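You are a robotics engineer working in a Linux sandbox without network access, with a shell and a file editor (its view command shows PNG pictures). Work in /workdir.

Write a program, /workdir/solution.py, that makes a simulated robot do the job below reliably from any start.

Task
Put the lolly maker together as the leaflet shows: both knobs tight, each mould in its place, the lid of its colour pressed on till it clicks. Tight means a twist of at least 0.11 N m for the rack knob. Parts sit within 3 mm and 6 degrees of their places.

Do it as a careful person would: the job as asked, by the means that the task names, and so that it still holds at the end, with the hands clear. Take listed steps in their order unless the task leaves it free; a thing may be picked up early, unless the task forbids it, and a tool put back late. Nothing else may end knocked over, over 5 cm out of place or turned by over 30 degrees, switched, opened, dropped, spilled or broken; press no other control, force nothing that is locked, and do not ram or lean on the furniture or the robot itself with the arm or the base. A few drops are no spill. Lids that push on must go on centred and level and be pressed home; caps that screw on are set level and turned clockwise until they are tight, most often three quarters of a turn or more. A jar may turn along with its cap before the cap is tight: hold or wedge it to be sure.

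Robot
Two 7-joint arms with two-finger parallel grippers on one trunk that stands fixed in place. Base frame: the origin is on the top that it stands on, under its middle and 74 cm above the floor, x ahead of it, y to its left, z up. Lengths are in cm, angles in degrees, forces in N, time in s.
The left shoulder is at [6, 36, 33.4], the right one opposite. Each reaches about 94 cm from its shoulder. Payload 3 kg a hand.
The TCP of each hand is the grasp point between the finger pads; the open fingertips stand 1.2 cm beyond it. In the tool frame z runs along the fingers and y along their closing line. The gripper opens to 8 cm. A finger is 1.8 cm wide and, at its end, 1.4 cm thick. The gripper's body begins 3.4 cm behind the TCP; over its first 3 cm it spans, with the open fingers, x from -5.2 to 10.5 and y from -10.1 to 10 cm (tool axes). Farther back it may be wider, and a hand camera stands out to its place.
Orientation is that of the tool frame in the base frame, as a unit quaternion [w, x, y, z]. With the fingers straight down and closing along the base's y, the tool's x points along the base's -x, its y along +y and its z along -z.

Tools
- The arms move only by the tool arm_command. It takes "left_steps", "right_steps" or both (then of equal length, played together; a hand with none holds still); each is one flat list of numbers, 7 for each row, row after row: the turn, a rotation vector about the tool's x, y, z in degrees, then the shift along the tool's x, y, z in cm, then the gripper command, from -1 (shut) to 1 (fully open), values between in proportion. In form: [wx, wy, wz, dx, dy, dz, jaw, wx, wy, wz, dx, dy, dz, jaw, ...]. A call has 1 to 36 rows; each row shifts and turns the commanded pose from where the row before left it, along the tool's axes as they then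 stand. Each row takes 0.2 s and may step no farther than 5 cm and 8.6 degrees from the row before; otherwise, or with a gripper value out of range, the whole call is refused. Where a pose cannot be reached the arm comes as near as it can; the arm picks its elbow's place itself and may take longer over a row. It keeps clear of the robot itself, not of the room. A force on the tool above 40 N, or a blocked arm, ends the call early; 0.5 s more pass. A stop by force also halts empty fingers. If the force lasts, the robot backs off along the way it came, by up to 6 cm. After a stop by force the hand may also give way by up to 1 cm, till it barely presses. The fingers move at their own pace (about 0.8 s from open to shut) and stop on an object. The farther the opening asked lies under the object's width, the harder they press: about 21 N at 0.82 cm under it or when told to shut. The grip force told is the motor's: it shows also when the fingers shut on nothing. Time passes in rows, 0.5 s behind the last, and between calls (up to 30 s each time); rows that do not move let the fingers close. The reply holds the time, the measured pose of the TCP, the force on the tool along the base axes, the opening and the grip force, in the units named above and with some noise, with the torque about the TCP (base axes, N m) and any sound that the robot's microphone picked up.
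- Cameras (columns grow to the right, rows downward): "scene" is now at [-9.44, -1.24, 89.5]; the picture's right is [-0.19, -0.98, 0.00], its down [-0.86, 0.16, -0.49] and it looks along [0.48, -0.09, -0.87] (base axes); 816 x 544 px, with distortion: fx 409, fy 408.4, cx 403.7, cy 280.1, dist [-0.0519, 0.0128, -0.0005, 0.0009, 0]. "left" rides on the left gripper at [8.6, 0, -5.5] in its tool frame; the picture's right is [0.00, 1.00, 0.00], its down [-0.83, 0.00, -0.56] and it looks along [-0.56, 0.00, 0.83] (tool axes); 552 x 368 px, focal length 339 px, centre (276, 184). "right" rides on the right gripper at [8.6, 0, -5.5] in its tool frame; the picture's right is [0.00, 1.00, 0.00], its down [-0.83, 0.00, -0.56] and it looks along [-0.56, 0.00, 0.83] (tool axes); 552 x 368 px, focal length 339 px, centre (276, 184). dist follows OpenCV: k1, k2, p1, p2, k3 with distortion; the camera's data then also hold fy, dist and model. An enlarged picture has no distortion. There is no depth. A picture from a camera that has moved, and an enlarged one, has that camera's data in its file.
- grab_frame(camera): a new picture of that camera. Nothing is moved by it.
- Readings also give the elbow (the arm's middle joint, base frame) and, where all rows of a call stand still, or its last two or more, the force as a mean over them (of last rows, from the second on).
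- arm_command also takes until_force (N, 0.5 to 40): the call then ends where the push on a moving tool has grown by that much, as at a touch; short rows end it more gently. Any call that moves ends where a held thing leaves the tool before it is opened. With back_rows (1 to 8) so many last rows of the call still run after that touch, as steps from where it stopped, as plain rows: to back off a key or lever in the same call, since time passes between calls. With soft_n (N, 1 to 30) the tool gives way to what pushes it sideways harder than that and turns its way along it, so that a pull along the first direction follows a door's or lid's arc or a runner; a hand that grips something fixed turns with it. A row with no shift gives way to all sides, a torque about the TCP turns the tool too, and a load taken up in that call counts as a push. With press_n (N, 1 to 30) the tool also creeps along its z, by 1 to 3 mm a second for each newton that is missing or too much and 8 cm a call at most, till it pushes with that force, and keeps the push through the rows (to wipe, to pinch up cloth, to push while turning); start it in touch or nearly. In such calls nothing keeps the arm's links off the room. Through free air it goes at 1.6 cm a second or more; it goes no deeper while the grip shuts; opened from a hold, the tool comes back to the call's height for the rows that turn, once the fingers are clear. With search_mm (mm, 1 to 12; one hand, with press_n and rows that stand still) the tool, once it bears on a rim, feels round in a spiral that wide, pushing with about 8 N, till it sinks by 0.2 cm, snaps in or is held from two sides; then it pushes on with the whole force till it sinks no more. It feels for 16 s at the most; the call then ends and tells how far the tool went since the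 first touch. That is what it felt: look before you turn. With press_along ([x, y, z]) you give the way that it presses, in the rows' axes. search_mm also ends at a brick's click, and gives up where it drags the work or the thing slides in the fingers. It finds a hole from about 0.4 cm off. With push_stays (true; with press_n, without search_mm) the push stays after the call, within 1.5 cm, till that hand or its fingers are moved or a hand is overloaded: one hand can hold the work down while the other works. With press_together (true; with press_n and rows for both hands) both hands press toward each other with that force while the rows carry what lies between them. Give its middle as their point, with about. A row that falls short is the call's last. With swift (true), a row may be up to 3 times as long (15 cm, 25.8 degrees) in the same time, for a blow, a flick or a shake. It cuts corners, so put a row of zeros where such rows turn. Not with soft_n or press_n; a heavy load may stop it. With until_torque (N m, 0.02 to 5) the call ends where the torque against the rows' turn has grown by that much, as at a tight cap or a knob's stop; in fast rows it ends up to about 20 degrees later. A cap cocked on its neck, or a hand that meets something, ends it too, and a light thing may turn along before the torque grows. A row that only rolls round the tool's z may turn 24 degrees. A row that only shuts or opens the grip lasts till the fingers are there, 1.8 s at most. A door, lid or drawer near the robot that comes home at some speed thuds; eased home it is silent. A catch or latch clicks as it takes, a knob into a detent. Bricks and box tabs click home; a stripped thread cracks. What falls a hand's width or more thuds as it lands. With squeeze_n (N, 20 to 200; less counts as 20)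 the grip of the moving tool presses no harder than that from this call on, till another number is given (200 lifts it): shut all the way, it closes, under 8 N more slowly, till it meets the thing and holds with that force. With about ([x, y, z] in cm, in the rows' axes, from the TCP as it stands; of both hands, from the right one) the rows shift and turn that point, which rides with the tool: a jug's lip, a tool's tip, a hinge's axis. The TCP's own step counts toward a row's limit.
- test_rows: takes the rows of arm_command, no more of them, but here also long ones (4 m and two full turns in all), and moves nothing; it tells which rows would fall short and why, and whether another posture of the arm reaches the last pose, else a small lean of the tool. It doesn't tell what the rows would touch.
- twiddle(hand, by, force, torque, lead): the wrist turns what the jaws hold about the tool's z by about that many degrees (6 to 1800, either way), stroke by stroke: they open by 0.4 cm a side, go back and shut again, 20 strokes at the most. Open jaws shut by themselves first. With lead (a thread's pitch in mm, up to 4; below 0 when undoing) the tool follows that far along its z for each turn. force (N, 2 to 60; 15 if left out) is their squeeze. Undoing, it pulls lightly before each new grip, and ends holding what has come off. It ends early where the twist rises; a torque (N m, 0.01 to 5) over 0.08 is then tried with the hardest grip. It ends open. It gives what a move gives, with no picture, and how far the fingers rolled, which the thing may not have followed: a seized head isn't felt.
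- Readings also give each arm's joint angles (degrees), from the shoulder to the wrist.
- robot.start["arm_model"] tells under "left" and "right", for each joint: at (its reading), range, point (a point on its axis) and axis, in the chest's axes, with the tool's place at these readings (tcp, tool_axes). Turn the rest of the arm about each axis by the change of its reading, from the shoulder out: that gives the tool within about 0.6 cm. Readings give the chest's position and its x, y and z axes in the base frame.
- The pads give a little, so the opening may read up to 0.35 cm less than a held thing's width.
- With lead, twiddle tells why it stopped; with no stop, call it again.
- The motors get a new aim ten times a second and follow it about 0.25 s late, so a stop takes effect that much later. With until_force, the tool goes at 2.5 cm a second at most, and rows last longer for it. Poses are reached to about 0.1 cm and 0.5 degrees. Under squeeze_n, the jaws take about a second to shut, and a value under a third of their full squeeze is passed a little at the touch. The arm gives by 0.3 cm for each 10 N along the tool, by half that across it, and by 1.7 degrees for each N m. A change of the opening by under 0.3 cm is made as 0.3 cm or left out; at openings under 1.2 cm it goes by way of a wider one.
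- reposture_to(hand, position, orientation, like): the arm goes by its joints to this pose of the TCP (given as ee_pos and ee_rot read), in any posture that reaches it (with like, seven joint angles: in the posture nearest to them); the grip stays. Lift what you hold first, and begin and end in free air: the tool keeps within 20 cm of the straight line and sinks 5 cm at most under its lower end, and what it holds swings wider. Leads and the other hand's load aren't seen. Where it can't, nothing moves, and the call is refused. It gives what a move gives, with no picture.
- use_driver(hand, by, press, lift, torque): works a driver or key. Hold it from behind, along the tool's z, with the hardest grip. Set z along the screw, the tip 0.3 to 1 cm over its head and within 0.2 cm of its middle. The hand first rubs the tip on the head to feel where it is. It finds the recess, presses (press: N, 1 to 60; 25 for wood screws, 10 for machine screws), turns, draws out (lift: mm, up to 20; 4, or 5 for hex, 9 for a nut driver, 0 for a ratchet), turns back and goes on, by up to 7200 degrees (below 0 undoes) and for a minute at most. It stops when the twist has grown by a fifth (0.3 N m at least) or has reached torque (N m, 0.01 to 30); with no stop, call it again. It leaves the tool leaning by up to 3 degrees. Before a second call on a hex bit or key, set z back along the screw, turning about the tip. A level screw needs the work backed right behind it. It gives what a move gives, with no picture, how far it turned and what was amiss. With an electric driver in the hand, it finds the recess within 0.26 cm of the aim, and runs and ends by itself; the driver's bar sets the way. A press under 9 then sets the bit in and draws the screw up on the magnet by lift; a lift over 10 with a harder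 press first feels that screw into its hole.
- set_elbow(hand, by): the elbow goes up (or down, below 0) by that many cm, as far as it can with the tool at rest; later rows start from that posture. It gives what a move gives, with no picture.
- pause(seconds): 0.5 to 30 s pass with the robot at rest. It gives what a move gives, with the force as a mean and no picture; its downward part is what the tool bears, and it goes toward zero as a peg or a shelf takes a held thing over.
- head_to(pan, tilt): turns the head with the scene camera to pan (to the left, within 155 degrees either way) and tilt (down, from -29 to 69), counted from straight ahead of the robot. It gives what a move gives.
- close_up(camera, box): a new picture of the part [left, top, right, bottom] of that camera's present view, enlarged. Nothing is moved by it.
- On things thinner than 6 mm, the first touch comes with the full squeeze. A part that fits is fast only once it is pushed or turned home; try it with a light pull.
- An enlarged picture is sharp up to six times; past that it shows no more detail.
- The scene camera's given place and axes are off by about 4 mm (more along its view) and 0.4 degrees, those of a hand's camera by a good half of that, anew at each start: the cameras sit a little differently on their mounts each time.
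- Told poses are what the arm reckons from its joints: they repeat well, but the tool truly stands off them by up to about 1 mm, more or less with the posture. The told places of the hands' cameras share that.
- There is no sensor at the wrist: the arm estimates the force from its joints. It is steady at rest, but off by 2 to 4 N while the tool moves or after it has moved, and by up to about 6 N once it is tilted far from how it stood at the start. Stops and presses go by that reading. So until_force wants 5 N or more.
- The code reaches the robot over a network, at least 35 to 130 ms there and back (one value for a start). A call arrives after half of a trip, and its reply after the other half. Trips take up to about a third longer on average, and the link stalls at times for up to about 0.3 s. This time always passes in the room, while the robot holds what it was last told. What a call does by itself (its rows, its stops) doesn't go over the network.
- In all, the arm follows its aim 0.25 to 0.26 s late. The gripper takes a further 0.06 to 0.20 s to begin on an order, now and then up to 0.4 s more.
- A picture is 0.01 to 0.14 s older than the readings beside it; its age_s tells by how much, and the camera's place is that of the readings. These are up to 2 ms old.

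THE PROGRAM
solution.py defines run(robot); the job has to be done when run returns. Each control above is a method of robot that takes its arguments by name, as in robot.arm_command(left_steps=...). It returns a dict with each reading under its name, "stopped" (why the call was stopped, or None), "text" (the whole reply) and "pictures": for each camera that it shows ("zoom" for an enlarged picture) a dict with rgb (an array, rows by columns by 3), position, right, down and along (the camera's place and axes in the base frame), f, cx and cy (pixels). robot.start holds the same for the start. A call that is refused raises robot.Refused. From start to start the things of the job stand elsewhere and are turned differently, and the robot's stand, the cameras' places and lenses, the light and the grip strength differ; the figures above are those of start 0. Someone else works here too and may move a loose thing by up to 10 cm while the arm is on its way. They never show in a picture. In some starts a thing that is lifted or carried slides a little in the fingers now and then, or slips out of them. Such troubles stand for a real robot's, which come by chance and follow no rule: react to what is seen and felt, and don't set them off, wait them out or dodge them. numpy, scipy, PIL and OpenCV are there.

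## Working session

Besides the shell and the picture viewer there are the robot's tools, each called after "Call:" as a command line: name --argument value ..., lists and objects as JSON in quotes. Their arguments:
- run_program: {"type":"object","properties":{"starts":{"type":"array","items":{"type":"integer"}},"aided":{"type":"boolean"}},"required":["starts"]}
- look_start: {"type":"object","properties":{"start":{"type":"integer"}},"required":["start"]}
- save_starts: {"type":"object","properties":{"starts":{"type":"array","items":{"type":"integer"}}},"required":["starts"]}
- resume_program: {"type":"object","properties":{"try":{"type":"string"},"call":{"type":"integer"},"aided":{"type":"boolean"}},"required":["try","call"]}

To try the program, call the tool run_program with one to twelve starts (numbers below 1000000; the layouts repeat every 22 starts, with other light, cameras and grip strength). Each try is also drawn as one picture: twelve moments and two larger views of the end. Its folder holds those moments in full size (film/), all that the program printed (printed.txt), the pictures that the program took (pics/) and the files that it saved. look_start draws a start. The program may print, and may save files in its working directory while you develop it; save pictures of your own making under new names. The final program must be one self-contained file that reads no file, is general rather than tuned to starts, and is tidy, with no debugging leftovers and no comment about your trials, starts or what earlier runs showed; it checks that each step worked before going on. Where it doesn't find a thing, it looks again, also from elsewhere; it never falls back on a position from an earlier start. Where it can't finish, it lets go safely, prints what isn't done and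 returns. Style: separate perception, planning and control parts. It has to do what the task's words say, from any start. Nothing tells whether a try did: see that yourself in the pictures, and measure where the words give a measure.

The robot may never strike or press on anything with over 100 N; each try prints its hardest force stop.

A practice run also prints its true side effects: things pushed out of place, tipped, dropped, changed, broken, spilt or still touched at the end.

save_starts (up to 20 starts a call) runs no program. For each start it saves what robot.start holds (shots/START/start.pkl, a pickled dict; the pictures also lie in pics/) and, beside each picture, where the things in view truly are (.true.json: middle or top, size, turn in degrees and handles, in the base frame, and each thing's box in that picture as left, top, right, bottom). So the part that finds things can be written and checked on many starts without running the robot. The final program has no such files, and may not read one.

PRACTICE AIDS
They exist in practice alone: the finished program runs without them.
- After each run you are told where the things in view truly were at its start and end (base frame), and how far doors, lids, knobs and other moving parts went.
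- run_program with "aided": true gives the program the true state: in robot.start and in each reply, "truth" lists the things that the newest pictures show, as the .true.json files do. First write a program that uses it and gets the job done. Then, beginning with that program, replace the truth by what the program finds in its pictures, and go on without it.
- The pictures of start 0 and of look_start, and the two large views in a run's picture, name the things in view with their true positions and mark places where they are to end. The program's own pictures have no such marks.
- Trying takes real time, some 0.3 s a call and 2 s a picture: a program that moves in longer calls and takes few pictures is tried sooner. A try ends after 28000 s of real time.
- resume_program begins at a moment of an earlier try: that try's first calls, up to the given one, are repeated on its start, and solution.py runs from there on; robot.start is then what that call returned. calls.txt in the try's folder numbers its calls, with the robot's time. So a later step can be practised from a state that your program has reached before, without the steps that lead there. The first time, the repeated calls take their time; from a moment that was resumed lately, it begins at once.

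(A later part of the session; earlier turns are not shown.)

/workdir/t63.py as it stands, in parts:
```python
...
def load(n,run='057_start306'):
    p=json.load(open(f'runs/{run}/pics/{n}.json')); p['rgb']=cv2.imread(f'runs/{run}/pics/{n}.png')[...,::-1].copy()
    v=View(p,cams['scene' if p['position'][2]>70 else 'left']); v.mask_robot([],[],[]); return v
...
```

Call:
run_program --starts '[293,294,295,296,297,298,325]'

```text
start 293: the program ran to its end; ended at 1366 s after 1079 calls; force stops 0; side effects: none; picture: runs/060_start293/film.png
truly, at the start (base frame, cm): lolly stand middle [40.9, 3.8, 3.0], turned 45.0 degrees; mould rack middle [22.3, -17.3, 2.2], turned 45.0 degrees; red lolly mould middle [28.1, -24.9, 4.1], turned 45.0 degrees; yellow lolly mould middle [55.2, -4.0, 3.3], turned 87.0 degrees; green lolly mould middle [17.9, -42.8, 1.5], turned 74.0 degrees; green lolly mould middle [50.7, -15.0, 3.3], turned -180.0 degrees; red lolly mould middle [29.5, -39.6, 3.3], turned 79.0 degrees; yellow lolly mould middle [44.5, -30.0, 1.5], turned -122.0 degrees; rack knob middle [62.7, -7.2, 0.8], turned 6.0 degrees; rack knob middle [85.8, 17.1, 1.0], turned 150.0 degrees; red lolly lid middle [74.6, 19.6, 3.1], turned -150.0 degrees; yellow lolly lid middle [68.4, 13.0, 3.1], turned 166.0 degrees; green lolly lid middle [71.4, 33.2, 5.5], turned 45.0 degrees; green lolly lid middle [66.5, 48.2, 1.7], turned -61.0 degrees; red lolly lid middle [66.1, 27.9, 5.5], turned 45.0 degrees; yellow lolly lid middle [76.7, 27.9, 5.5], turned 45.0 degrees
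truly, at the end (base frame, cm): lolly stand middle [40.7, 4.2, 3.0], turned 44.0 degrees; mould rack middle [40.7, 4.2, 4.4], turned 44.0 degrees; red lolly mould middle [34.7, 2.3, 4.1], turned 20.0 degrees; yellow lolly mould middle [38.8, 6.3, 4.1], turned 147.0 degrees; green lolly mould middle [38.8, -1.9, 4.1], turned -178.0 degrees; green lolly mould middle [42.7, 10.2, 4.1], turned -149.0 degrees; red lolly mould middle [42.8, 2.2, 4.1], turned 46.0 degrees; yellow lolly mould middle [46.8, 6.1, 4.1], turned -156.0 degrees; rack knob middle [32.9, -3.3, 5.5], turned -1.0 degrees; rack knob middle [48.4, 11.7, 5.5], turned -13.0 degrees; red lolly lid middle [42.8, 2.2, 6.7], turned -124.0 degrees; yellow lolly lid middle [46.8, 6.1, 6.7], turned -126.0 degrees; green lolly lid middle [42.7, 10.2, 6.7], turned 5.0 degrees; green lolly lid middle [38.8, -1.9, 6.7], turned 32.0 degrees; red lolly lid middle [34.7, 2.3, 6.7], turned -94.0 degrees; yellow lolly lid middle [38.8, 6.3, 6.7], turned 51.0 degrees
The lolly maker is put together.

start 294: the program ran to its end; ended at 1346 s after 1041 calls; force stops 0; side effects: none; picture: runs/060_start294/film.png
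truly, at the start (base frame, cm): lolly stand middle [42.7, 6.2, 3.0], turned 66.0 degrees; mould rack middle [20.1, -13.2, 2.2], turned 46.0 degrees; red lolly mould middle [28.9, -17.8, 4.1], turned -167.0 degrees; yellow lolly mould middle [38.4, -17.2, 4.1], turned 46.0 degrees; green lolly mould middle [41.1, -28.7, 3.3], turned -157.0 degrees; green lolly mould middle [52.0, -10.5, 3.3], turned -155.0 degrees; red lolly mould middle [25.8, -30.3, 4.1], turned 168.0 degrees; yellow lolly mould middle [46.7, -21.8, 3.3], turned 173.0 degrees; rack knob middle [86.8, 21.2, 1.6], turned 87.0 degrees; rack knob middle [80.2, 13.2, 1.6], turned 16.0 degrees; red lolly lid middle [71.4, 22.6, 5.5], turned 45.0 degrees; yellow lolly lid middle [61.5, -8.0, 2.3], turned 107.0 degrees; green lolly lid middle [71.4, 33.2, 5.5], turned 45.0 degrees; green lolly lid middle [62.2, 12.5, 3.1], turned -91.0 degrees; red lolly lid middle [66.1, 27.9, 5.5], turned 45.0 degrees; yellow lolly lid middle [76.7, 27.9, 5.5], turned 45.0 degrees
truly, at the end (base frame, cm): lolly stand middle [42.7, 6.3, 3.0], turned 64.0 degrees; mould rack middle [42.7, 6.2, 4.4], turned 63.0 degrees; red lolly mould middle [37.6, 2.5, 4.1], turned 177.0 degrees; yellow lolly mould middle [47.8, 10.0, 4.1], turned 44.0 degrees; green lolly mould middle [42.7, 0.0, 4.1], turned -72.0 degrees; green lolly mould middle [42.6, 12.6, 4.1], turned -123.0 degrees; red lolly mould middle [45.3, 5.1, 4.1], turned -158.0 degrees; yellow lolly mould middle [40.0, 7.5, 4.1], turned -139.0 degrees; rack knob middle [47.5, 15.9, 5.5], turned -160.0 degrees; rack knob middle [37.9, -3.4, 5.5], turned 165.0 degrees; red lolly lid middle [45.3, 5.1, 6.7], turned 1.0 degrees; yellow lolly lid middle [47.8, 10.0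, 6.7], turned 132.0 degrees; green lolly lid middle [42.6, 12.6, 6.7], turned 10.0 degrees; green lolly lid middle [42.7, 0.0, 6.7], turned -15.0 degrees; red lolly lid middle [37.6, 2.5, 6.7], turned -72.0 degrees; yellow lolly lid middle [40.0, 7.5, 6.7], turned 20.0 degrees
Trouble with the red mould at the front middle: the left hand has missed the red mould.
Trouble with the yellow mould at the front right: the yellow mould slipped out of the left hand.
The lolly maker is put together.

start 295: the program ran to its end; ended at 1573 s after 1157 calls; force stops 0; side effects: none; picture: runs/060_start295/film.png
truly, at the start (base frame, cm): lolly stand middle [42.8, 5.0, 3.0], turned 63.0 degrees; mould rack middle [18.1, -16.7, 2.2], turned 56.0 degrees; red lolly mould middle [25.3, -23.1, 4.1], turned 56.0 degrees; yellow lolly mould middle [43.6, -17.4, 3.3], turned 85.0 degrees; green lolly mould middle [41.7, -31.3, 3.3], turned 177.0 degrees; green lolly mould middle [53.9, -14.5, 3.3], turned -129.0 degrees; red lolly mould middle [24.5, -37.2, 4.1], turned 150.0 degrees; yellow lolly mould middle [64.0, 0.5, 3.3], turned 173.0 degrees; rack knob middle [84.7, 13.7, 0.8], turned -160.0 degrees; rack knob middle [86.3, 20.3, 1.6], turned 69.0 degrees; red lolly lid middle [76.0, 21.3, 3.1], turned 32.0 degrees; yellow lolly lid middle [73.5, 10.3, 3.1], turned 24.0 degrees; green lolly lid middle [71.4, 33.2, 5.5], turned 45.0 degrees; green lolly lid middle [77.2, 40.4, 2.3], turned 61.0 degrees; red lolly lid middle [66.1, 27.9, 5.5], turned 45.0 degrees; yellow lolly lid middle [76.7, 27.9, 5.5], turned 45.0 degrees
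truly, at the end (base frame, cm): lolly stand middle [42.5, 6.0, 3.0], turned 59.0 degrees; mould rack middle [42.6, 6.0, 4.4], turned 59.0 degrees; red lolly mould middle [37.2, 2.8, 4.1], turned 32.0 degrees; yellow lolly mould middle [47.8, 9.4, 4.1], turned -136.0 degrees; green lolly mould middle [42.2, -0.2, 4.1], turned -73.0 degrees; green lolly mould middle [42.9, 12.4, 4.1], turned -95.0 degrees; red lolly mould middle [45.1, 4.6, 4.1], turned 139.0 degrees; yellow lolly mould middle [40.0, 7.5, 4.1], turned -161.0 degrees; rack knob middle [48.1, 15.3, 5.5], turned -29.0 degrees; rack knob middle [37.0, -3.3, 5.5], turned 60.0 degrees; red lolly lid middle [45.1, 4.6, 6.7], turned 63.0 degrees; yellow lolly lid middle [47.8, 9.4, 6.7], turned -22.0 degrees; green lolly lid middle [42.9, 12.4, 6.7], turned 15.0 degrees; green lolly lid middle [42.2, -0.2, 6.7], turned -9.0 degrees; red lolly lid middle [37.2, 2.8, 6.7], turned -64.0 degrees; yellow lolly lid middle [40.0, 7.5, 6.7], turned 7.0 degrees
Trouble with the left knob: the stand is not where it was.
The lolly maker is put together.

start 296: the program ran to its end; ended at 1461 s after 1115 calls; force stops 0; side effects: none; picture: runs/060_start296/film.png
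truly, at the start (base frame, cm): lolly stand middle [47.1, 2.4, 3.0], turned 45.0 degrees; mould rack middle [20.2, -16.5, 2.2], turned 50.0 degrees; red lolly mould middle [29.7, -19.3, 4.1], turned 61.0 degrees; yellow lolly mould middle [34.3, -14.9, 4.1], turned -132.0 degrees; green lolly mould middle [24.8, -37.7, 4.1], turned 99.0 degrees; green lolly mould middle [63.8, -0.8, 3.3], turned -144.0 degrees; red lolly mould middle [34.6, -36.1, 3.3], turned 1.0 degrees; yellow lolly mould middle [47.3, -13.4, 3.3], turned 93.0 degrees; rack knob middle [85.3, 28.2, 1.1], turned 75.0 degrees; rack knob middle [59.3, 25.7, 1.6], turned -130.0 degrees; red lolly lid middle [71.0, 22.2, 5.5], turned 44.0 degrees; yellow lolly lid middle [65.6, 39.2, 2.3], turned -105.0 degrees; green lolly lid middle [71.1, 32.8, 5.5], turned 44.0 degrees; green lolly lid middle [59.5, 33.8, 2.3], turned -143.0 degrees; red lolly lid middle [65.7, 27.6, 5.5], turned 44.0 degrees; yellow lolly lid middle [76.3, 27.5, 5.5], turned 44.0 degrees
truly, at the end (base frame, cm): lolly stand middle [47.0, 3.0, 3.0], turned 38.0 degrees; mould rack middle [46.9, 3.0, 4.4], turned 38.0 degrees; red lolly mould middle [40.8, 1.8, 4.1], turned -3.0 degrees; yellow lolly mould middle [53.1, 4.2, 4.1], turned -83.0 degrees; green lolly mould middle [44.3, -2.6, 4.1], turned 54.0 degrees; green lolly mould middle [49.5, 8.8, 4.1], turned -123.0 degrees; red lolly mould middle [48.8, 0.7, 4.1], turned 39.0 degrees; yellow lolly mould middle [45.2, 5.3, 4.1], turned 95.0 degrees; rack knob middle [38.4, -3.6, 5.5], turned 108.0 degrees; rack knob middle [55.5, 9.6, 5.5], turned 104.0 degrees; red lolly lid middle [40.8, 1.8, 6.7], turned -10.0 degrees; yellow lolly lid middle [53.1, 4.2, 6.7],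 turned -31.0 degrees; green lolly lid middle [49.5, 8.8, 6.7], turned 16.0 degrees; green lolly lid middle [44.3, -2.6, 6.7], turned -61.0 degrees; red lolly lid middle [48.8, 0.7, 6.7], turned -107.0 degrees; yellow lolly lid middle [45.2, 5.3, 6.7], turned 7.0 degrees
Trouble with the green mould at the back right: the green mould is not where it was.
The lolly maker is put together.

start 297: the program ran to its end; ended at 1490 s after 1151 calls; force stops 0; side effects: none; picture: runs/060_start297/film.png
truly, at the start (base frame, cm): lolly stand middle [43.8, 8.2, 3.0], turned 23.0 degrees; mould rack middle [22.3, -17.3, 2.2], turned 45.0 degrees; red lolly mould middle [29.0, -27.9, 4.1], turned -64.0 degrees; yellow lolly mould middle [24.5, -0.8, 3.3], turned 132.0 degrees; green lolly mould middle [18.5, -38.7, 1.5], turned 146.0 degrees; green lolly mould middle [44.3, -15.1, 3.3], turned -140.0 degrees; red lolly mould middle [28.4, -35.8, 4.1], turned -61.0 degrees; yellow lolly mould middle [55.1, -6.4, 3.3], turned -157.0 degrees; rack knob middle [81.3, 10.7, 0.8], turned -131.0 degrees; rack knob middle [69.0, -0.7, 0.8], turned 23.0 degrees; red lolly lid middle [71.4, 22.6, 5.5], turned 45.0 degrees; yellow lolly lid middle [70.3, 13.6, 3.1], turned 114.0 degrees; green lolly lid middle [71.4, 33.2, 5.5], turned 45.0 degrees; green lolly lid middle [78.8, 21.8, 3.1], turned 126.0 degrees; red lolly lid middle [66.1, 27.9, 5.5], turned 45.0 degrees; yellow lolly lid middle [76.7, 27.9, 5.5], turned 45.0 degrees
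truly, at the end (base frame, cm): lolly stand middle [43.7, 8.4, 3.0], turned 22.0 degrees; mould rack middle [43.7, 8.4, 4.4], turned 22.0 degrees; red lolly mould middle [44.8, 5.8, 4.1], turned 147.0 degrees; yellow lolly mould middle [50.0, 7.8, 4.1], turned 86.0 degrees; green lolly mould middle [39.6, 3.7, 4.1], turned -63.0 degrees; green lolly mould middle [47.8, 13.2, 4.1], turned -125.0 degrees; red lolly mould middle [37.4, 9.0, 4.1], turned -124.0 degrees; yellow lolly mould middle [42.6, 11.0, 4.1], turned -139.0 degrees; rack knob middle [53.7, 12.3, 5.5], turned 73.0 degrees; rack knob middle [33.6, 4.4, 5.5], turned 81.0 degrees; red lolly lid middle [37.4, 9.0, 6.7], turned -1.0 degrees; yellow lolly lid middle [50.0, 7.8, 6.7], turned -35.0 degrees; green lolly lid middle [47.8, 13.2, 6.7], turned 14.0 degrees; green lolly lid middle [39.6, 3.7, 6.7], turned 23.0 degrees; red lolly lid middle [44.8, 5.8, 6.7], turned -22.0 degrees; yellow lolly lid middle [42.6, 11.0, 6.7], turned 12.0 degrees
Trouble with the red mould at the back left: the left hand has missed the red mould.
The lolly maker is put together.

start 298: the program ran to its end; ended at 3017 s after 2253 calls; force stops 0; side effects: lolly lid1 on the floor; picture: runs/060_start298/film.png
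truly, at the start (base frame, cm): lolly stand middle [48.2, 4.9, 3.0], turned 45.0 degrees; mould rack middle [18.8, -16.2, 2.2], turned 47.0 degrees; red lolly mould middle [28.4, -21.3, 4.1], turned 121.0 degrees; yellow lolly mould middle [52.4, -8.7, 3.3], turned 28.0 degrees; green lolly mould middle [24.1, -38.8, 4.1], turned -34.0 degrees; green lolly mould middle [35.5, -25.0, 4.1], turned 144.0 degrees; red lolly mould middle [22.7, -29.7, 4.1], turned -113.0 degrees; yellow lolly mould middle [50.1, -16.2, 3.3], turned -108.0 degrees; rack knob middle [85.6, 24.7, 1.6], turned 29.0 degrees; rack knob middle [73.5, 10.3, 1.6], turned 163.0 degrees; red lolly lid middle [71.9, 22.0, 5.5], turned 41.0 degrees; yellow lolly lid middle [87.1, 18.4, 3.1], turned 92.0 degrees; green lolly lid middle [72.6, 32.6, 5.5], turned 41.0 degrees; green lolly lid middle [66.1, -5.1, 2.3], turned 20.0 degrees; red lolly lid middle [67.0, 27.6, 5.5], turned 41.0 degrees; yellow lolly lid middle [77.6, 27.0, 5.5], turned 41.0 degrees
truly, at the end (base frame, cm): lolly stand middle [48.4, 4.5, 3.0], turned 44.0 degrees; mould rack middle [48.4, 4.4, 4.4], turned 44.0 degrees; red lolly mould middle [42.4, 2.7, 4.1], turned 80.0 degrees; yellow lolly mould middle [46.5, 6.5, 4.1], turned 40.0 degrees; green lolly mould middle [46.5, -1.5, 4.1], turned -72.0 degrees; green lolly mould middle [50.3, 10.4, 4.1], turned 141.0 degrees; red lolly mould middle [50.5, 2.4, 4.1], turned -144.0 degrees; yellow lolly mould middle [54.5, 6.3, 4.1], turned 10.0 degrees; rack knob middle [56.2, 12.0, 5.5], turned 145.0 degrees; rack knob middle [40.6, -3.0, 5.5], turned -151.0 degrees; red lolly lid middle [50.5, 2.4, 6.7], turned 0.0 degrees; green lolly lid middle [50.3, 10.4, 6.7],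 turned 9.0 degrees; green lolly lid middle [46.5, -1.5, 6.7], turned 143.0 degrees; red lolly lid middle [42.4, 2.7, 6.7], turned -30.0 degrees; yellow lolly lid middle [46.5, 6.5, 6.7], turned -8.0 degrees
truly, parts that move: toy piano key C5 slides from 0 (shut) to 8 (open) mm: -0 at the start, -0 to -0 on the way, -0 at the end
Trouble with the yellow mould at the back middle: the right hand is stopped on its way in.
Trouble with the yellow lid at the back middle: the yellow lid slipped out of the left hand.
Trouble with the yellow lid at the front right: the yellow lid slipped out of the left hand.
Trouble with the yellow lid at the front right: no lid for it is to be found.
Trouble with the yellow lid at the front right: no lid for it is to be found.
Trouble with the yellow lid at the front right: no lid for it is to be found.
Trouble with the yellow lid at the front right: no lid for it is to be found.
Trouble with the yellow lid at the front right: no lid for it is to be found.
Trouble with the yellow lid at the front right: no lid for it is to be found.
Trouble with the yellow lid at the front right: no lid for it is to be found.
Trouble with the yellow lid at the front right: no lid for it is to be found.
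Trouble with the yellow lid at the front right: no lid for it is to be found.
Trouble with the yellow lid at the front right: no lid for it is to be found.
Not done: the yellow lid at the front right.

start 325: the program ran to its end; ended at 1523 s after 1168 calls; force stops 0; side effects: none; picture: runs/060_start325/film.png
truly, at the start (base frame, cm): lolly stand middle [42.0, 2.5, 3.0], turned 46.0 degrees; mould rack middle [19.5, -19.0, 2.2], turned 55.0 degrees; red lolly mould middle [26.7, -25.4, 4.1], turned 55.0 degrees; yellow lolly mould middle [45.7, -22.9, 1.5], turned -113.0 degrees; green lolly mould middle [34.3, -27.6, 4.1], turned 133.0 degrees; green lolly mould middle [52.6, -6.7, 3.3], turned -58.0 degrees; red lolly mould middle [52.8, -20.4, 3.3], turned 4.0 degrees; yellow lolly mould middle [44.5, -14.6, 1.5], turned -33.0 degrees; rack knob middle [63.0, -8.8, 0.8], turned -161.0 degrees; rack knob middle [58.9, 23.5, 1.6], turned -10.0 degrees; red lolly lid middle [71.3, 20.9, 5.5], turned 48.0 degrees; yellow lolly lid middle [86.2, 13.1, 2.3], turned 2.0 degrees; green lolly lid middle [70.7, 31.5, 5.5], turned 48.0 degrees; green lolly lid middle [76.1, 16.4, 3.1], turned 41.0 degrees; red lolly lid middle [65.7, 25.9, 5.5], turned 48.0 degrees; yellow lolly lid middle [76.3, 26.5, 5.5], turned 48.0 degrees
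truly, at the end (base frame, cm): lolly stand middle [41.8, 2.4, 3.0], turned 47.0 degrees; mould rack middle [41.8, 2.5, 4.4], turned 47.0 degrees; red lolly mould middle [43.9, 0.4, 4.1], turned 77.0 degrees; yellow lolly mould middle [47.8, 4.5, 4.1], turned -70.0 degrees; green lolly mould middle [40.1, -3.5, 4.1], turned 50.0 degrees; green lolly mould middle [43.4, 8.5, 4.1], turned -52.0 degrees; red lolly mould middle [35.9, 0.3, 4.1], turned 91.0 degrees; yellow lolly mould middle [39.6, 4.4, 4.1], turned 155.0 degrees; rack knob middle [34.4, -5.4, 5.5], turned -119.0 degrees; rack knob middle [49.2, 10.3, 5.5], turned -153.0 degrees; red lolly lid middle [35.9, 0.3, 6.7], turned -152.0 degrees; yellow lolly lid middle [47.8, 4.5, 6.7], turned -133.0 degrees; green lolly lid middle [43.4, 8.5, 6.7], turned 19.0 degrees; green lolly lid middle [40.1, -3.5, 6.7], turned -46.0 degrees; red lolly lid middle [43.9, 0.4, 6.7], turned -12.0 degrees; yellow lolly lid middle [39.6, 4.4, 6.7], turned 50.0 degrees
The lolly maker is put together.
```

```bash
cd /workdir; cat chk.py; ls runs/060_start298 runs/060_start298/film | head -40; ls runs/060_start298/pics | wc -l; cat runs/060_start298/printed.txt | head -5; head -5 runs/060_start298/calls.txt | cut -c1-250
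```

```text
import numpy as np,sys
SEATS={'R':[(-5.6,2.9),(0,-2.9)],'Y':[(0,2.9),(5.6,-2.9)],'G':[(5.6,2.9),(-5.6,-2.9)],'K':[(-10.8,0),(10.8,0)],'T':[(0,0)]}
for l in sys.stdin:
    if not l.strip(): continue
    n,*f=l.split(); x,y,a=map(float,f[0].split(',')); c,s=np.cos(np.radians(a)),np.sin(np.radians(a)); e={}
    for w in f[1:]:
        p=np.array([*map(float,w[1:].split(','))])-(x,y); p=np.array([c*p[0]+s*p[1],-s*p[0]+c*p[1]])
        e[w]=min(np.linalg.norm(p-q) for q in SEATS[w[0]])
    print(n,'worst mm',round(10*max(e.values()),1),max(e,key=e.get))
runs/060_start298:
calls.txt
film
film.png
pics
printed.txt
solution.py

runs/060_start298/film:
00_0s.png
01_67s.png
02_188s.png
03_365s.png
04_686s.png
05_919s.png
06_1342s.png
07_1714s.png
08_2087s.png
09_2395s.png
10_2790s.png
11_3017s.png
900
Trouble with the yellow mould at the back middle: the right hand is stopped on its way in.
Trouble with the yellow lid at the back middle: the yellow lid slipped out of the left hand.
Trouble with the yellow lid at the front right: the yellow lid slipped out of the left hand.
Trouble with the yellow lid at the front right: no lid for it is to be found.
Trouble with the yellow lid at the front right: no lid for it is to be found.
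1 1.8 s reposture_to
2 3.8 s reposture_to
3 5.4 s reposture_to
4 5.5 s grab_frame
5 9.0 s reposture_to
```

View /workdir/runs/060_start298/film.png

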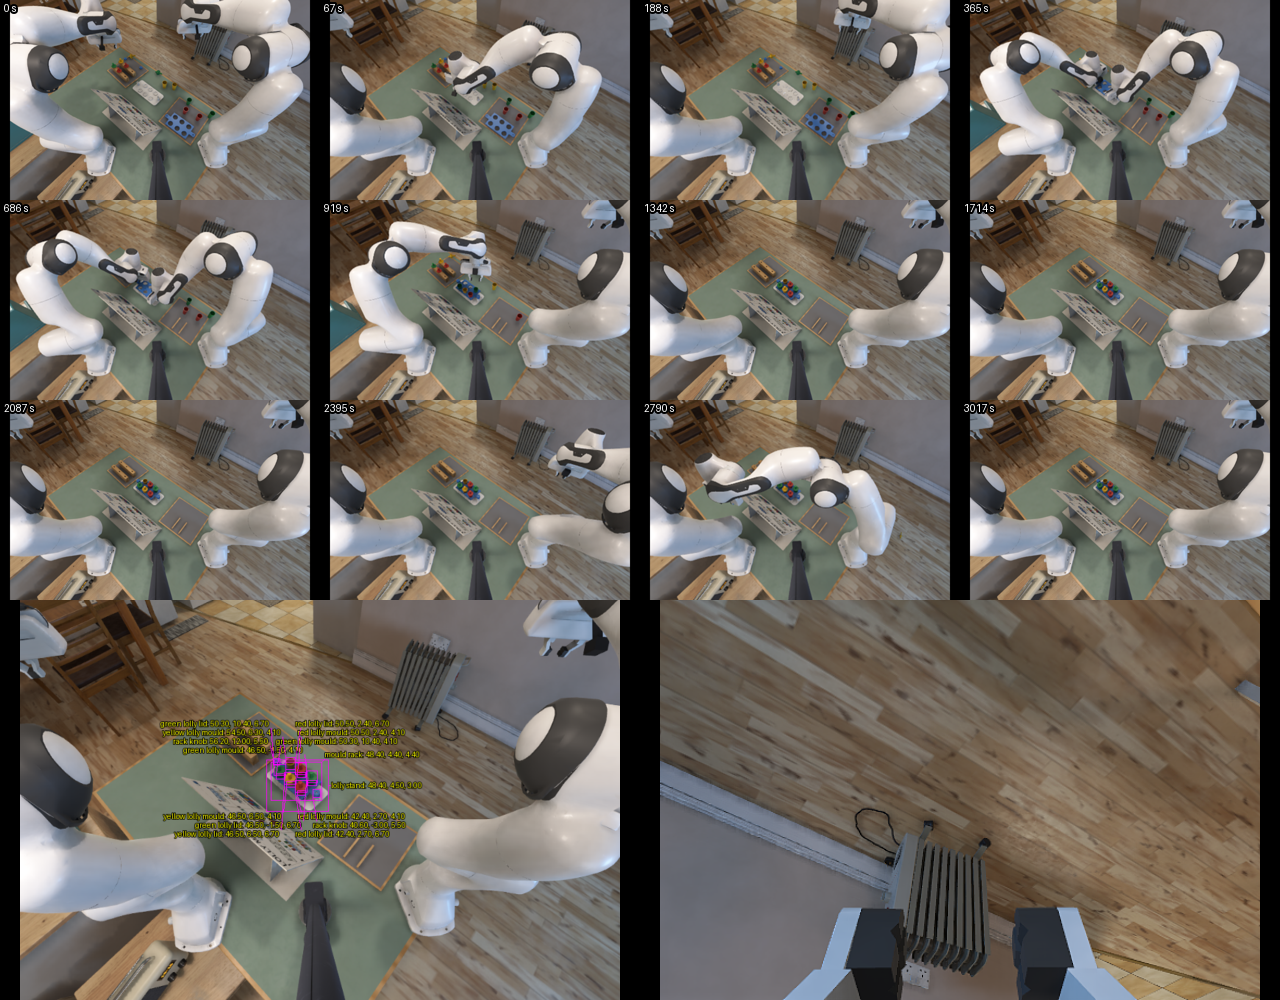

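```bash
cd /workdir && python chk.py <<'EOF'
293 40.7,4.2,44 T40.7,4.2 R34.7,2.3 Y38.8,6.3 G38.8,-1.9 G42.7,10.2 R42.8,2.2 Y46.8,6.1 K32.9,-3.3 K48.4,11.7
294 42.7,6.3,64 T42.7,6.2 R37.6,2.5 Y47.8,10.0 G42.7,0.0 G42.6,12.6 R45.3,5.1 Y40.0,7.5 K47.5,15.9 K37.9,-3.4
295 42.5,6.0,59 T42.6,6.0 R37.2,2.8 Y47.8,9.4 G42.2,-0.2 G42.9,12.4 R45.1,4.6 Y40.0,7.5 K48.1,15.3 K37.0,-3.3
296 47.0,3.0,38 T46.9,3.0 R40.8,1.8 Y53.1,4.2 G44.3,-2.6 G49.5,8.8 R48.8,0.7 Y45.2,5.3 K38.4,-3.6 K55.5,9.6
297 43.7,8.4,22 T43.7,8.4 R44.8,5.8 Y50.0,7.8 G39.6,3.7 G47.8,13.2 R37.4,9.0 Y42.6,11.0 K53.7,12.3 K33.6,4.4
325 41.8,2.4,47 T41.8,2.5 R43.9,0.4 Y47.8,4.5 G40.1,-3.5 G43.4,8.5 R35.9,0.3 Y39.6,4.4 K34.4,-5.4 K49.2,10.3
EOF
awk '$2>=1225 && $2<=1345' runs/060_start298/calls.txt | awk '{printf "%s:%s:%s  ", $1,$2,substr($4,1,5)} END{print ""}'; ls runs/060_start298/pics | awk -F_ '$1>=930 && $1<=1080' | grep png | tr '\n' ' '; ls runs/060_start298/pics | grep png | tail -3; cat mt.py
```

```text
293 worst mm 1.7 G38.8,-1.9
294 worst mm 1.5 G42.7,0.0
295 worst mm 1.5 R45.1,4.6
296 worst mm 1.5 G44.3,-2.6
297 worst mm 1.5 K53.7,12.3
325 worst mm 1.7 G40.1,-3.5
986:1227.4:repos  987:1228.2:repos  988:1229.9:repos  989:1231.5:repos  990:1232.9:repos  991:1233.7:repos  992:1234.5:arm_c  993:1234.5:grab_  994:1235.5:arm_c  995:1239.7:arm_c  996:1240.6:arm_c  997:1240.7:grab_  998:1241.9:arm_c  999:1242.9:arm_c  1000:1243.8:arm_c  1001:1246.9:arm_c  1002:1248.7:arm_c  1003:1250.2:arm_c  1004:1252.9:arm_c  1005:1252.9:grab_  1006:1256.8:repos  1007:1257.8:arm_c  1008:1257.8:close  1009:1258.8:arm_c  1010:1261.4:arm_c  1011:1262.6:arm_c  1012:1264.5:arm_c  1013:1264.6:grab_  1014:1266.2:repos  1015:1267.4:repos  1016:1268.2:arm_c  1017:1268.2:grab_  1018:1269.3:arm_c  1019:1273.2:arm_c  1020:1274.2:arm_c  1021:1274.2:grab_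  1022:1275.6:arm_c  1023:1276.5:arm_c  1024:1277.5:arm_c  1025:1278.4:arm_c  1026:1281.4:arm_c  1027:1283.1:arm_c  1028:1284.7:arm_c  1029:1287.5:arm_c  1030:1287.5:grab_  1031:1292.9:repos  1032:1294.5:repos  1033:1295.2:arm_c  1034:1295.3:close  1035:1296.7:arm_c  1036:1299.3:arm_c  1037:1300.4:arm_c  1038:1303.6:arm_c  1039:1303.6:grab_  1040:1306.2:repos  1041:1308.5:repos  1042:1310.6:repos  1043:1312.6:repos  1044:1313.4:arm_c  1045:1313.4:grab_  1046:1317.1:repos  1047:1317.8:arm_c  1048:1317.8:grab_  1049:1320.3:repos  1050:1322.2:repos  1051:1322.3:grab_  1052:1322.4:close  1053:1328.5:repos  1054:1330.9:repos  1055:1331.6:arm_c  1056:1331.6:grab_  1057:1334.0:repos  1058:1334.7:arm_c  1059:1334.7:grab_  1060:1340.6:repos  1061:1342.3:repos  1062:1342.3:grab_  1063:1342.4:close  
1003_left.png 1012_left.png 1018_zoom.png 1024_right.png 1030_right.png 1034_right.png 1035_zoom.png 1051_left.png 1055_left.png 1063_left.png 1067_zoom.png 1072_left.png 1076_left.png 1080_left.png 936_left.png 939_left.png 942_scene.png 943_zoom.png 948_left.png 953_left.png 957_zoom.png 963_left.png 970_left.png 973_left.png 983_left.png 987_zoom.png 994_left.png 999_left.png 987_zoom.png
994_left.png
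999_left.png
#!/usr/bin/env python3
# montage: mt.py out cols scale files...
import sys,cv2,numpy as np,os
out,cols,sc=sys.argv[1],int(sys.argv[2]),float(sys.argv[3])
ims=[]
for f in sys.argv[4:]:
    im=cv2.imread(f); im=cv2.resize(im,(int(552*sc),int(368*sc)),interpolation=cv2.INTER_AREA if im.shape[1]>552*sc else cv2.INTER_CUBIC)
    cv2.putText(im,os.path.basename(f)[:-4],(3,14),0,.45,(0,255,255),1); ims.append(im)
while len(ims)%cols: ims.append(ims[0]*0)
cv2.imwrite(out,np.vstack([np.hstack(ims[i:i+cols]) for i in range(0,len(ims),cols)]))
```

```bash
cd /workdir && cat src/50_job.py
```

```text
# ======================================================================
# The job: the leaflet's steps
# ======================================================================

@dataclass(eq=False)
class Step:
    kind: str
    colour: str
    seat: Pose      # in the stand's frame
    name: str
    failures: int = 0
    shunned: list = field(default_factory=list)    # the tool poses of grips that came to nothing

    def takes(self, thing):
        return (thing.kind, thing.colour) == (self.kind, self.colour)


def leaflet_steps(plan):
    places = [f"{row} {column}" for row in ("back", "front") for column in ("left", "middle", "right")]
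    steps = [Step("rack", "blue", Pose((0, 0, POST_TOP)), "the rack")]
    steps += [Step("knob", "blue", Pose((*stud, RACK_TOP)), f"the {side} knob")
              for stud, side in zip(STUDS, ("left", "right"))]
    for kind, z in (("mould", PLATE_TOP), ("lid", PLATE_TOP + MOULD_HEIGHT)):
        steps += [Step(kind, colour, Pose((*seat, z)), f"the {colour} {kind} at the {place}")
                  for colour, seat, place in zip(plan, SEATS, places)]
    return steps


class Job:
    PATIENCE = 10    # failures allowed in one step

    def __init__(self, robot):
        self.arms, self.world = Arms(robot), World()
        self.motion = Motion(self.arms, self.world)
        self.scout, self.planner = Scout(Eyes(self.arms), self.motion), Planner(self.motion)
        self.handler = Handler(self.scout, self.planner)
        self.steps, self.doubtful = [], None

    def left_to_do(self):
        seated = [self.world.seated(step.kind, step.seat) for step in self.steps]
        return [step for step, thing in zip(self.steps, seated) if not (thing and thing.fast)]

    def run(self):
        self.scout.get_bearings()
        self.steps = leaflet_steps(self.scout.plan)
        self.survey()
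        for _ in range(3):
            if not self.work_through():
                return
            _TAG[0] = "audit"  #DEV
            self.survey([self.world.stand.centre + 5 * Z])
            log("AUDIT", [step.name for step in self.left_to_do()])  #DEV

    def work_through(self):
        """Does the steps that are left, in their order; False if there are none, or if one keeps failing."""
        if not self.left_to_do():
            return False
        while self.left_to_do():
            step = self.left_to_do()[0]
            log("STEP", step.name)  #DEV
            try:
                self.work_on(step)
            except MISHAPS as trouble:
                print(f"Trouble with {step.name}: {trouble}.")
                log("TROUBLE", trouble, "" if isinstance(trouble, Trouble) else __import__("traceback").format_exc())  #DEV
                step.failures += 1
                if step.failures > self.PATIENCE:
                    return False
                self.recover(step)
        return True

    def work_on(self, step):
        """Takes one step a stage further."""
        world, handler = self.world, self.handler
        seated, self.motion.leeway = world.seated(step.kind, step.seat), 0.0
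        if world.held:
            self.deliver(step, next(iter(world.held)))
        elif seated:
            self.doubtful = world.on_stand(seated).centre
            (handler.screw if step.kind == "knob" else handler.reseat)(seated)
        else:
            self.fetch(step)

    def picks(self, step, things):
        """The ways to pick up a part for a step, or else something that is in the way: (thing, reach, seat)."""
        world, planner = self.world, self.planner

        def ways_to(candidates, seat):
            reaches = [(thing, planner.pick(thing, seat, step.shunned), seat) for thing in candidates]
            return [choice for choice in reaches if choice[1]]

        strays = ways_to([thing for thing in world.loose if world.is_on_stand(thing) and thing not in things], None)
        direct = strays or ways_to(things, step.seat)
        cost = min((reach.cost for _, reach, _ in direct), default=np.inf)
        # Except near the arms' feet, a little leeway is less bother than moving other parts.
        may_ease = not self.motion.leeway and all(planner.from_feet(thing.centre) > NEAR_FOOT for thing in things)
        if strays or cost < AWKWARD or (may_ease and not direct):
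            return direct
        return ways_to([other for thing in things for other in planner.in_the_way(thing, cost - 1.5)], None) or direct

    def fetch(self, step):
        """Makes the easiest of the picks for a step."""
        world = self.world
        things = [thing for thing in world.loose if step.takes(thing)]
        self.doubtful = things[0].centre if things else None
        for self.motion.leeway in (0.0, 1.2, 2.4):
            choices = self.picks(step, things)
            if choices:
                break
        else:
            raise Trouble(f"no {step.kind} for it is to be {'got at' if things else 'found'}")
        thing, reach, seat = min(choices, key=lambda choice: choice[1].cost - 30 * world.is_on_stand(choice[0]))
        if thing.kind == "rack" and seat:
            self.doubtful = world.stand.centre
            self.handler.sight_stand(thing, reach, seat)
        self.doubtful = thing.centre
        try:
            hand = self.handler.pick(thing, reach, seat, step.shunned)
        except Trouble:
            step.shunned.append(reach.tool)
            raise
        self.doubtful = None
        if seat is None:
            self.put_aside(step, hand)

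    def deliver(self, step, hand):
        """Brings a held thing to its place, by way of the other hand or of the table if its grip asks for that."""
        handler, held = self.handler, self.world.held[hand]
        use = handler.grips[hand].use if step.takes(held) else MOVE
        self.doubtful = self.world.stand.pose(step.seat.p)
        if not ((use == PLACE and handler.place(hand, step.seat)) or (use == PASS and handler.pass_over(hand))):
            self.put_aside(step, hand)

    def put_aside(self, step, hand):
        step.failures += 1
        thing = self.handler.set_down(hand)
        if thing.kind == "knob" and thing.pose.tilt > 170:    # looking round would not show which way up it is
            self.world.loose.append(thing)
        else:
            self.survey([thing.centre])
        if step.failures > self.PATIENCE:
            raise Trouble("the parts have been moved about too often")

    def clear_hands(self):
        for hand in HANDS:
            try:
                self.handler.clear(hand)
            except Trouble as trouble:
                print(f"While clearing the hands: {trouble}.")

    def survey(self, doubtful=(), thorough=False):
        """Looks round, and notes any loose part that turns out to sit in its place."""
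        world = self.world
        self.scout.survey(doubtful, thorough)
        for step, thing in itertools.product(self.steps, list(world.loose)):
            off = (world.stand.pose @ step.seat).local(thing.pose.p)
            if (step.takes(thing) and not world.seated(step.kind, step.seat) and thing.pose.tilt < 8
                    and norm(off[:2]) < 0.4 and abs(off[2]) < SLACK[step.kind] + 0.15):
                world.loose.remove(thing)
                world.mounted.append(Thing(step.kind, step.colour, step.seat, fast=step.kind in ("rack", "mould")))

    def recover(self, step):
        self.clear_hands()
        lost = not any(map(step.takes, [*self.world.loose, *self.world.held.values()])) and step.failures > 1
        try:
            self.survey([] if self.doubtful is None else [self.doubtful], lost)
        except MISHAPS as trouble:
            print(f"While looking round: {trouble}.")
            log("TROUBLE looking", trouble, "" if isinstance(trouble, Trouble) else __import__("traceback").format_exc())  #DEV

    def finish(self):
        """Puts down whatever is still held and takes the hands well clear."""
        self.clear_hands()
        for hand in HANDS:
            try:
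                if hand in self.world.held:
                    self.handler.set_down(hand)
                self.motion.park(hand)
            except Trouble as trouble:
                print(f"While finishing: {trouble}.")


def run(robot):
    job = Job(robot)
    _begin(robot, job)  #DEV
    try:
        job.run()
    except MISHAPS as trouble:
        print(f"Giving up: {trouble}.")
        log("GIVING UP", __import__("traceback").format_exc())  #DEV
    job.finish()
    left = [step.name for step in job.left_to_do()] if job.steps else ["the whole job"]
    print(f"Not done: {', '.join(left)}." if left else "The lolly maker is put together.")
```

```bash
cd /workdir/runs/060_start298 && cat pics/1003_left.json | tr -d ' \n' | cut -c1-500; echo; python - <<'EOF'
import glob,re,json
calls=[l.split() for l in open('calls.txt')]
grabs=[(int(c[0]),float(c[1]),c[3]) for c in calls if c[3] in('grab_frame','close_up')]
pics=sorted(glob.glob('pics/*.png'),key=lambda f:int(re.findall(r'\d+',f)[0]))
print(len(grabs),len(pics),pics[:6],grabs[:4],pics[-2:])
off=len([p for p in pics if '/000_' in p])
for g,p in zip(grabs,pics[off:]):
    if 1100<g[1]<1345:
        j=json.load(open(p[:-4]+'.json')); print(g,p,[round(v,1) for v in j['position']],[round(v,2) for v in j['along']])
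EOF
```

```text
{"position":[41.91,8.28,16.25],"right":[-0.24,0.9708,0.0013],"down":[0.7995,0.1968,0.5676],"along":[0.5507,0.1372,-0.8233],"f":338.9,"cx":276.0,"cy":184.0,"age_s":0.023}

447 450 ['pics/000_scene.png', 'pics/000_left.png', 'pics/000_right.png', 'pics/005_scene.png', 'pics/010_left.png', 'pics/015_left.png'] [(4, 5.5, 'grab_frame'), (8, 12.1, 'grab_frame'), (12, 18.9, 'grab_frame'), (17, 28.4, 'close_up')] ['pics/2317_right.png', 'pics/2321_right.png']
(901, 1102.8, 'close_up') pics/957_zoom.png [73.8, 19.1, 19.1] [0.24, 0.51, -0.83]
(907, 1110.5, 'grab_frame') pics/963_left.png [73.8, 19.1, 19.1] [0.24, 0.51, -0.83]
(914, 1117.4, 'grab_frame') pics/970_left.png [38.0, 4.1, 24.8] [0.54, 0.15, -0.83]
(917, 1122.6, 'grab_frame') pics/973_left.png [38.0, 4.3, 16.3] [0.54, 0.15, -0.83]
(926, 1135.9, 'grab_frame') pics/983_left.png [37.9, 4.2, 24.3] [0.54, 0.15, -0.83]
(930, 1145.1, 'close_up') pics/987_zoom.png [66.3, 26.4, 19.1] [0.4, 0.39, -0.83]
(937, 1153.6, 'grab_frame') pics/994_left.png [66.3, 26.4, 19.1] [0.41, 0.4, -0.82]
(942, 1158.0, 'grab_frame') pics/999_left.png [41.9, 8.4, 24.8] [0.55, 0.13, -0.83]
(946, 1163.9, 'grab_frame') pics/1003_left.png [41.9, 8.3, 16.2] [0.55, 0.14, -0.82]
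(955, 1177.2, 'grab_frame') pics/1012_left.png [41.8, 8.4, 24.4] [0.55, 0.13, -0.83]
(961, 1189.0, 'close_up') pics/1018_zoom.png [58.0, -12.4, 19.0] [0.43, 0.37, -0.82]
(966, 1198.0, 'grab_frame') pics/1024_right.png [49.3, -7.5, 19.1] [0.43, 0.37, -0.82]
(972, 1205.7, 'grab_frame') pics/1030_right.png [52.0, -7.5, 14.9] [0.0, 0.96, -0.28]
(976, 1211.3, 'grab_frame') pics/1034_right.png [52.0, -7.5, 14.9] [0.0, 0.96, -0.28]
(977, 1211.3, 'close_up') pics/1035_zoom.png [47.8, 16.2, 27.4] [0.28, -0.68, -0.68]
(993, 1234.5, 'grab_frame') pics/1051_left.png [42.7, 6.2, 24.8] [0.23, -0.51, -0.83]
(997, 1240.7, 'grab_frame') pics/1055_left.png [42.9, 6.3, 16.2] [0.22, -0.52, -0.83]
(1005, 1252.9, 'grab_frame') pics/1063_left.png [42.9, 6.5, 24.3] [0.22, -0.52, -0.82]
(1008, 1257.8, 'close_up') pics/1067_zoom.png [65.1, 27.1, 19.1] [0.44, -0.35, -0.82]
(1013, 1264.6, 'grab_frame') pics/1072_left.png [65.0, 27.2, 19.1] [0.44, -0.34, -0.83]
(1017, 1268.2, 'grab_frame') pics/1076_left.png [48.9, 10.8, 24.7] [0.09, -0.56, -0.83]
(1021, 1274.2, 'grab_frame') pics/1080_left.png [49.0, 10.8, 16.2] [0.1, -0.55, -0.83]
(1030, 1287.5, 'grab_frame') pics/1089_left.png [49.0, 10.8, 24.3] [0.09, -0.55, -0.83]
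(1034, 1295.3, 'close_up') pics/1093_zoom.png [83.0, 8.1, 20.1] [0.32, 0.49, -0.81]
(1039, 1303.6, 'grab_frame') pics/1098_left.png [79.4, 14.2, 20.2] [0.31, 0.49, -0.81]
(1045, 1313.4, 'grab_frame') pics/1104_left.png [54.4, 18.2, 28.0] [-0.0, -0.5, -0.86]
(1048, 1317.8, 'grab_frame') pics/1107_left.png [44.0, 0.1, 28.0] [0.44, 0.25, -0.86]
(1051, 1322.3, 'grab_frame') pics/1110_scene.png [-9.5, -0.5, 89.4] [0.48, -0.04, -0.88]
(1052, 1322.4, 'close_up') pics/1111_zoom.png [-9.5, -0.5, 89.4] [0.48, -0.04, -0.88]
(1056, 1331.6, 'grab_frame') pics/1115_left.png [71.1, -0.4, 24.9] [-0.43, 0.25, -0.87]
(1059, 1334.7, 'grab_frame') pics/1118_left.png [71.2, 12.5, 24.8] [-0.43, -0.25, -0.87]
(1062, 1342.3, 'grab_frame') pics/1121_scene.png [-9.5, -0.5, 89.4] [0.48, -0.03, -0.88]
(1063, 1342.4, 'close_up') pics/1122_zoom.png [-9.5, -0.5, 89.4] [0.48, -0.04, -0.88]
```

```bash
cd /workdir/runs/060_start298/pics && python /workdir/mt.py /tmp/m298.png 3 0.75 1093_zoom.png 1098_left.png 1104_left.png 1107_left.png 1111_zoom.png 1115_left.png
```

```text
(no output)
```

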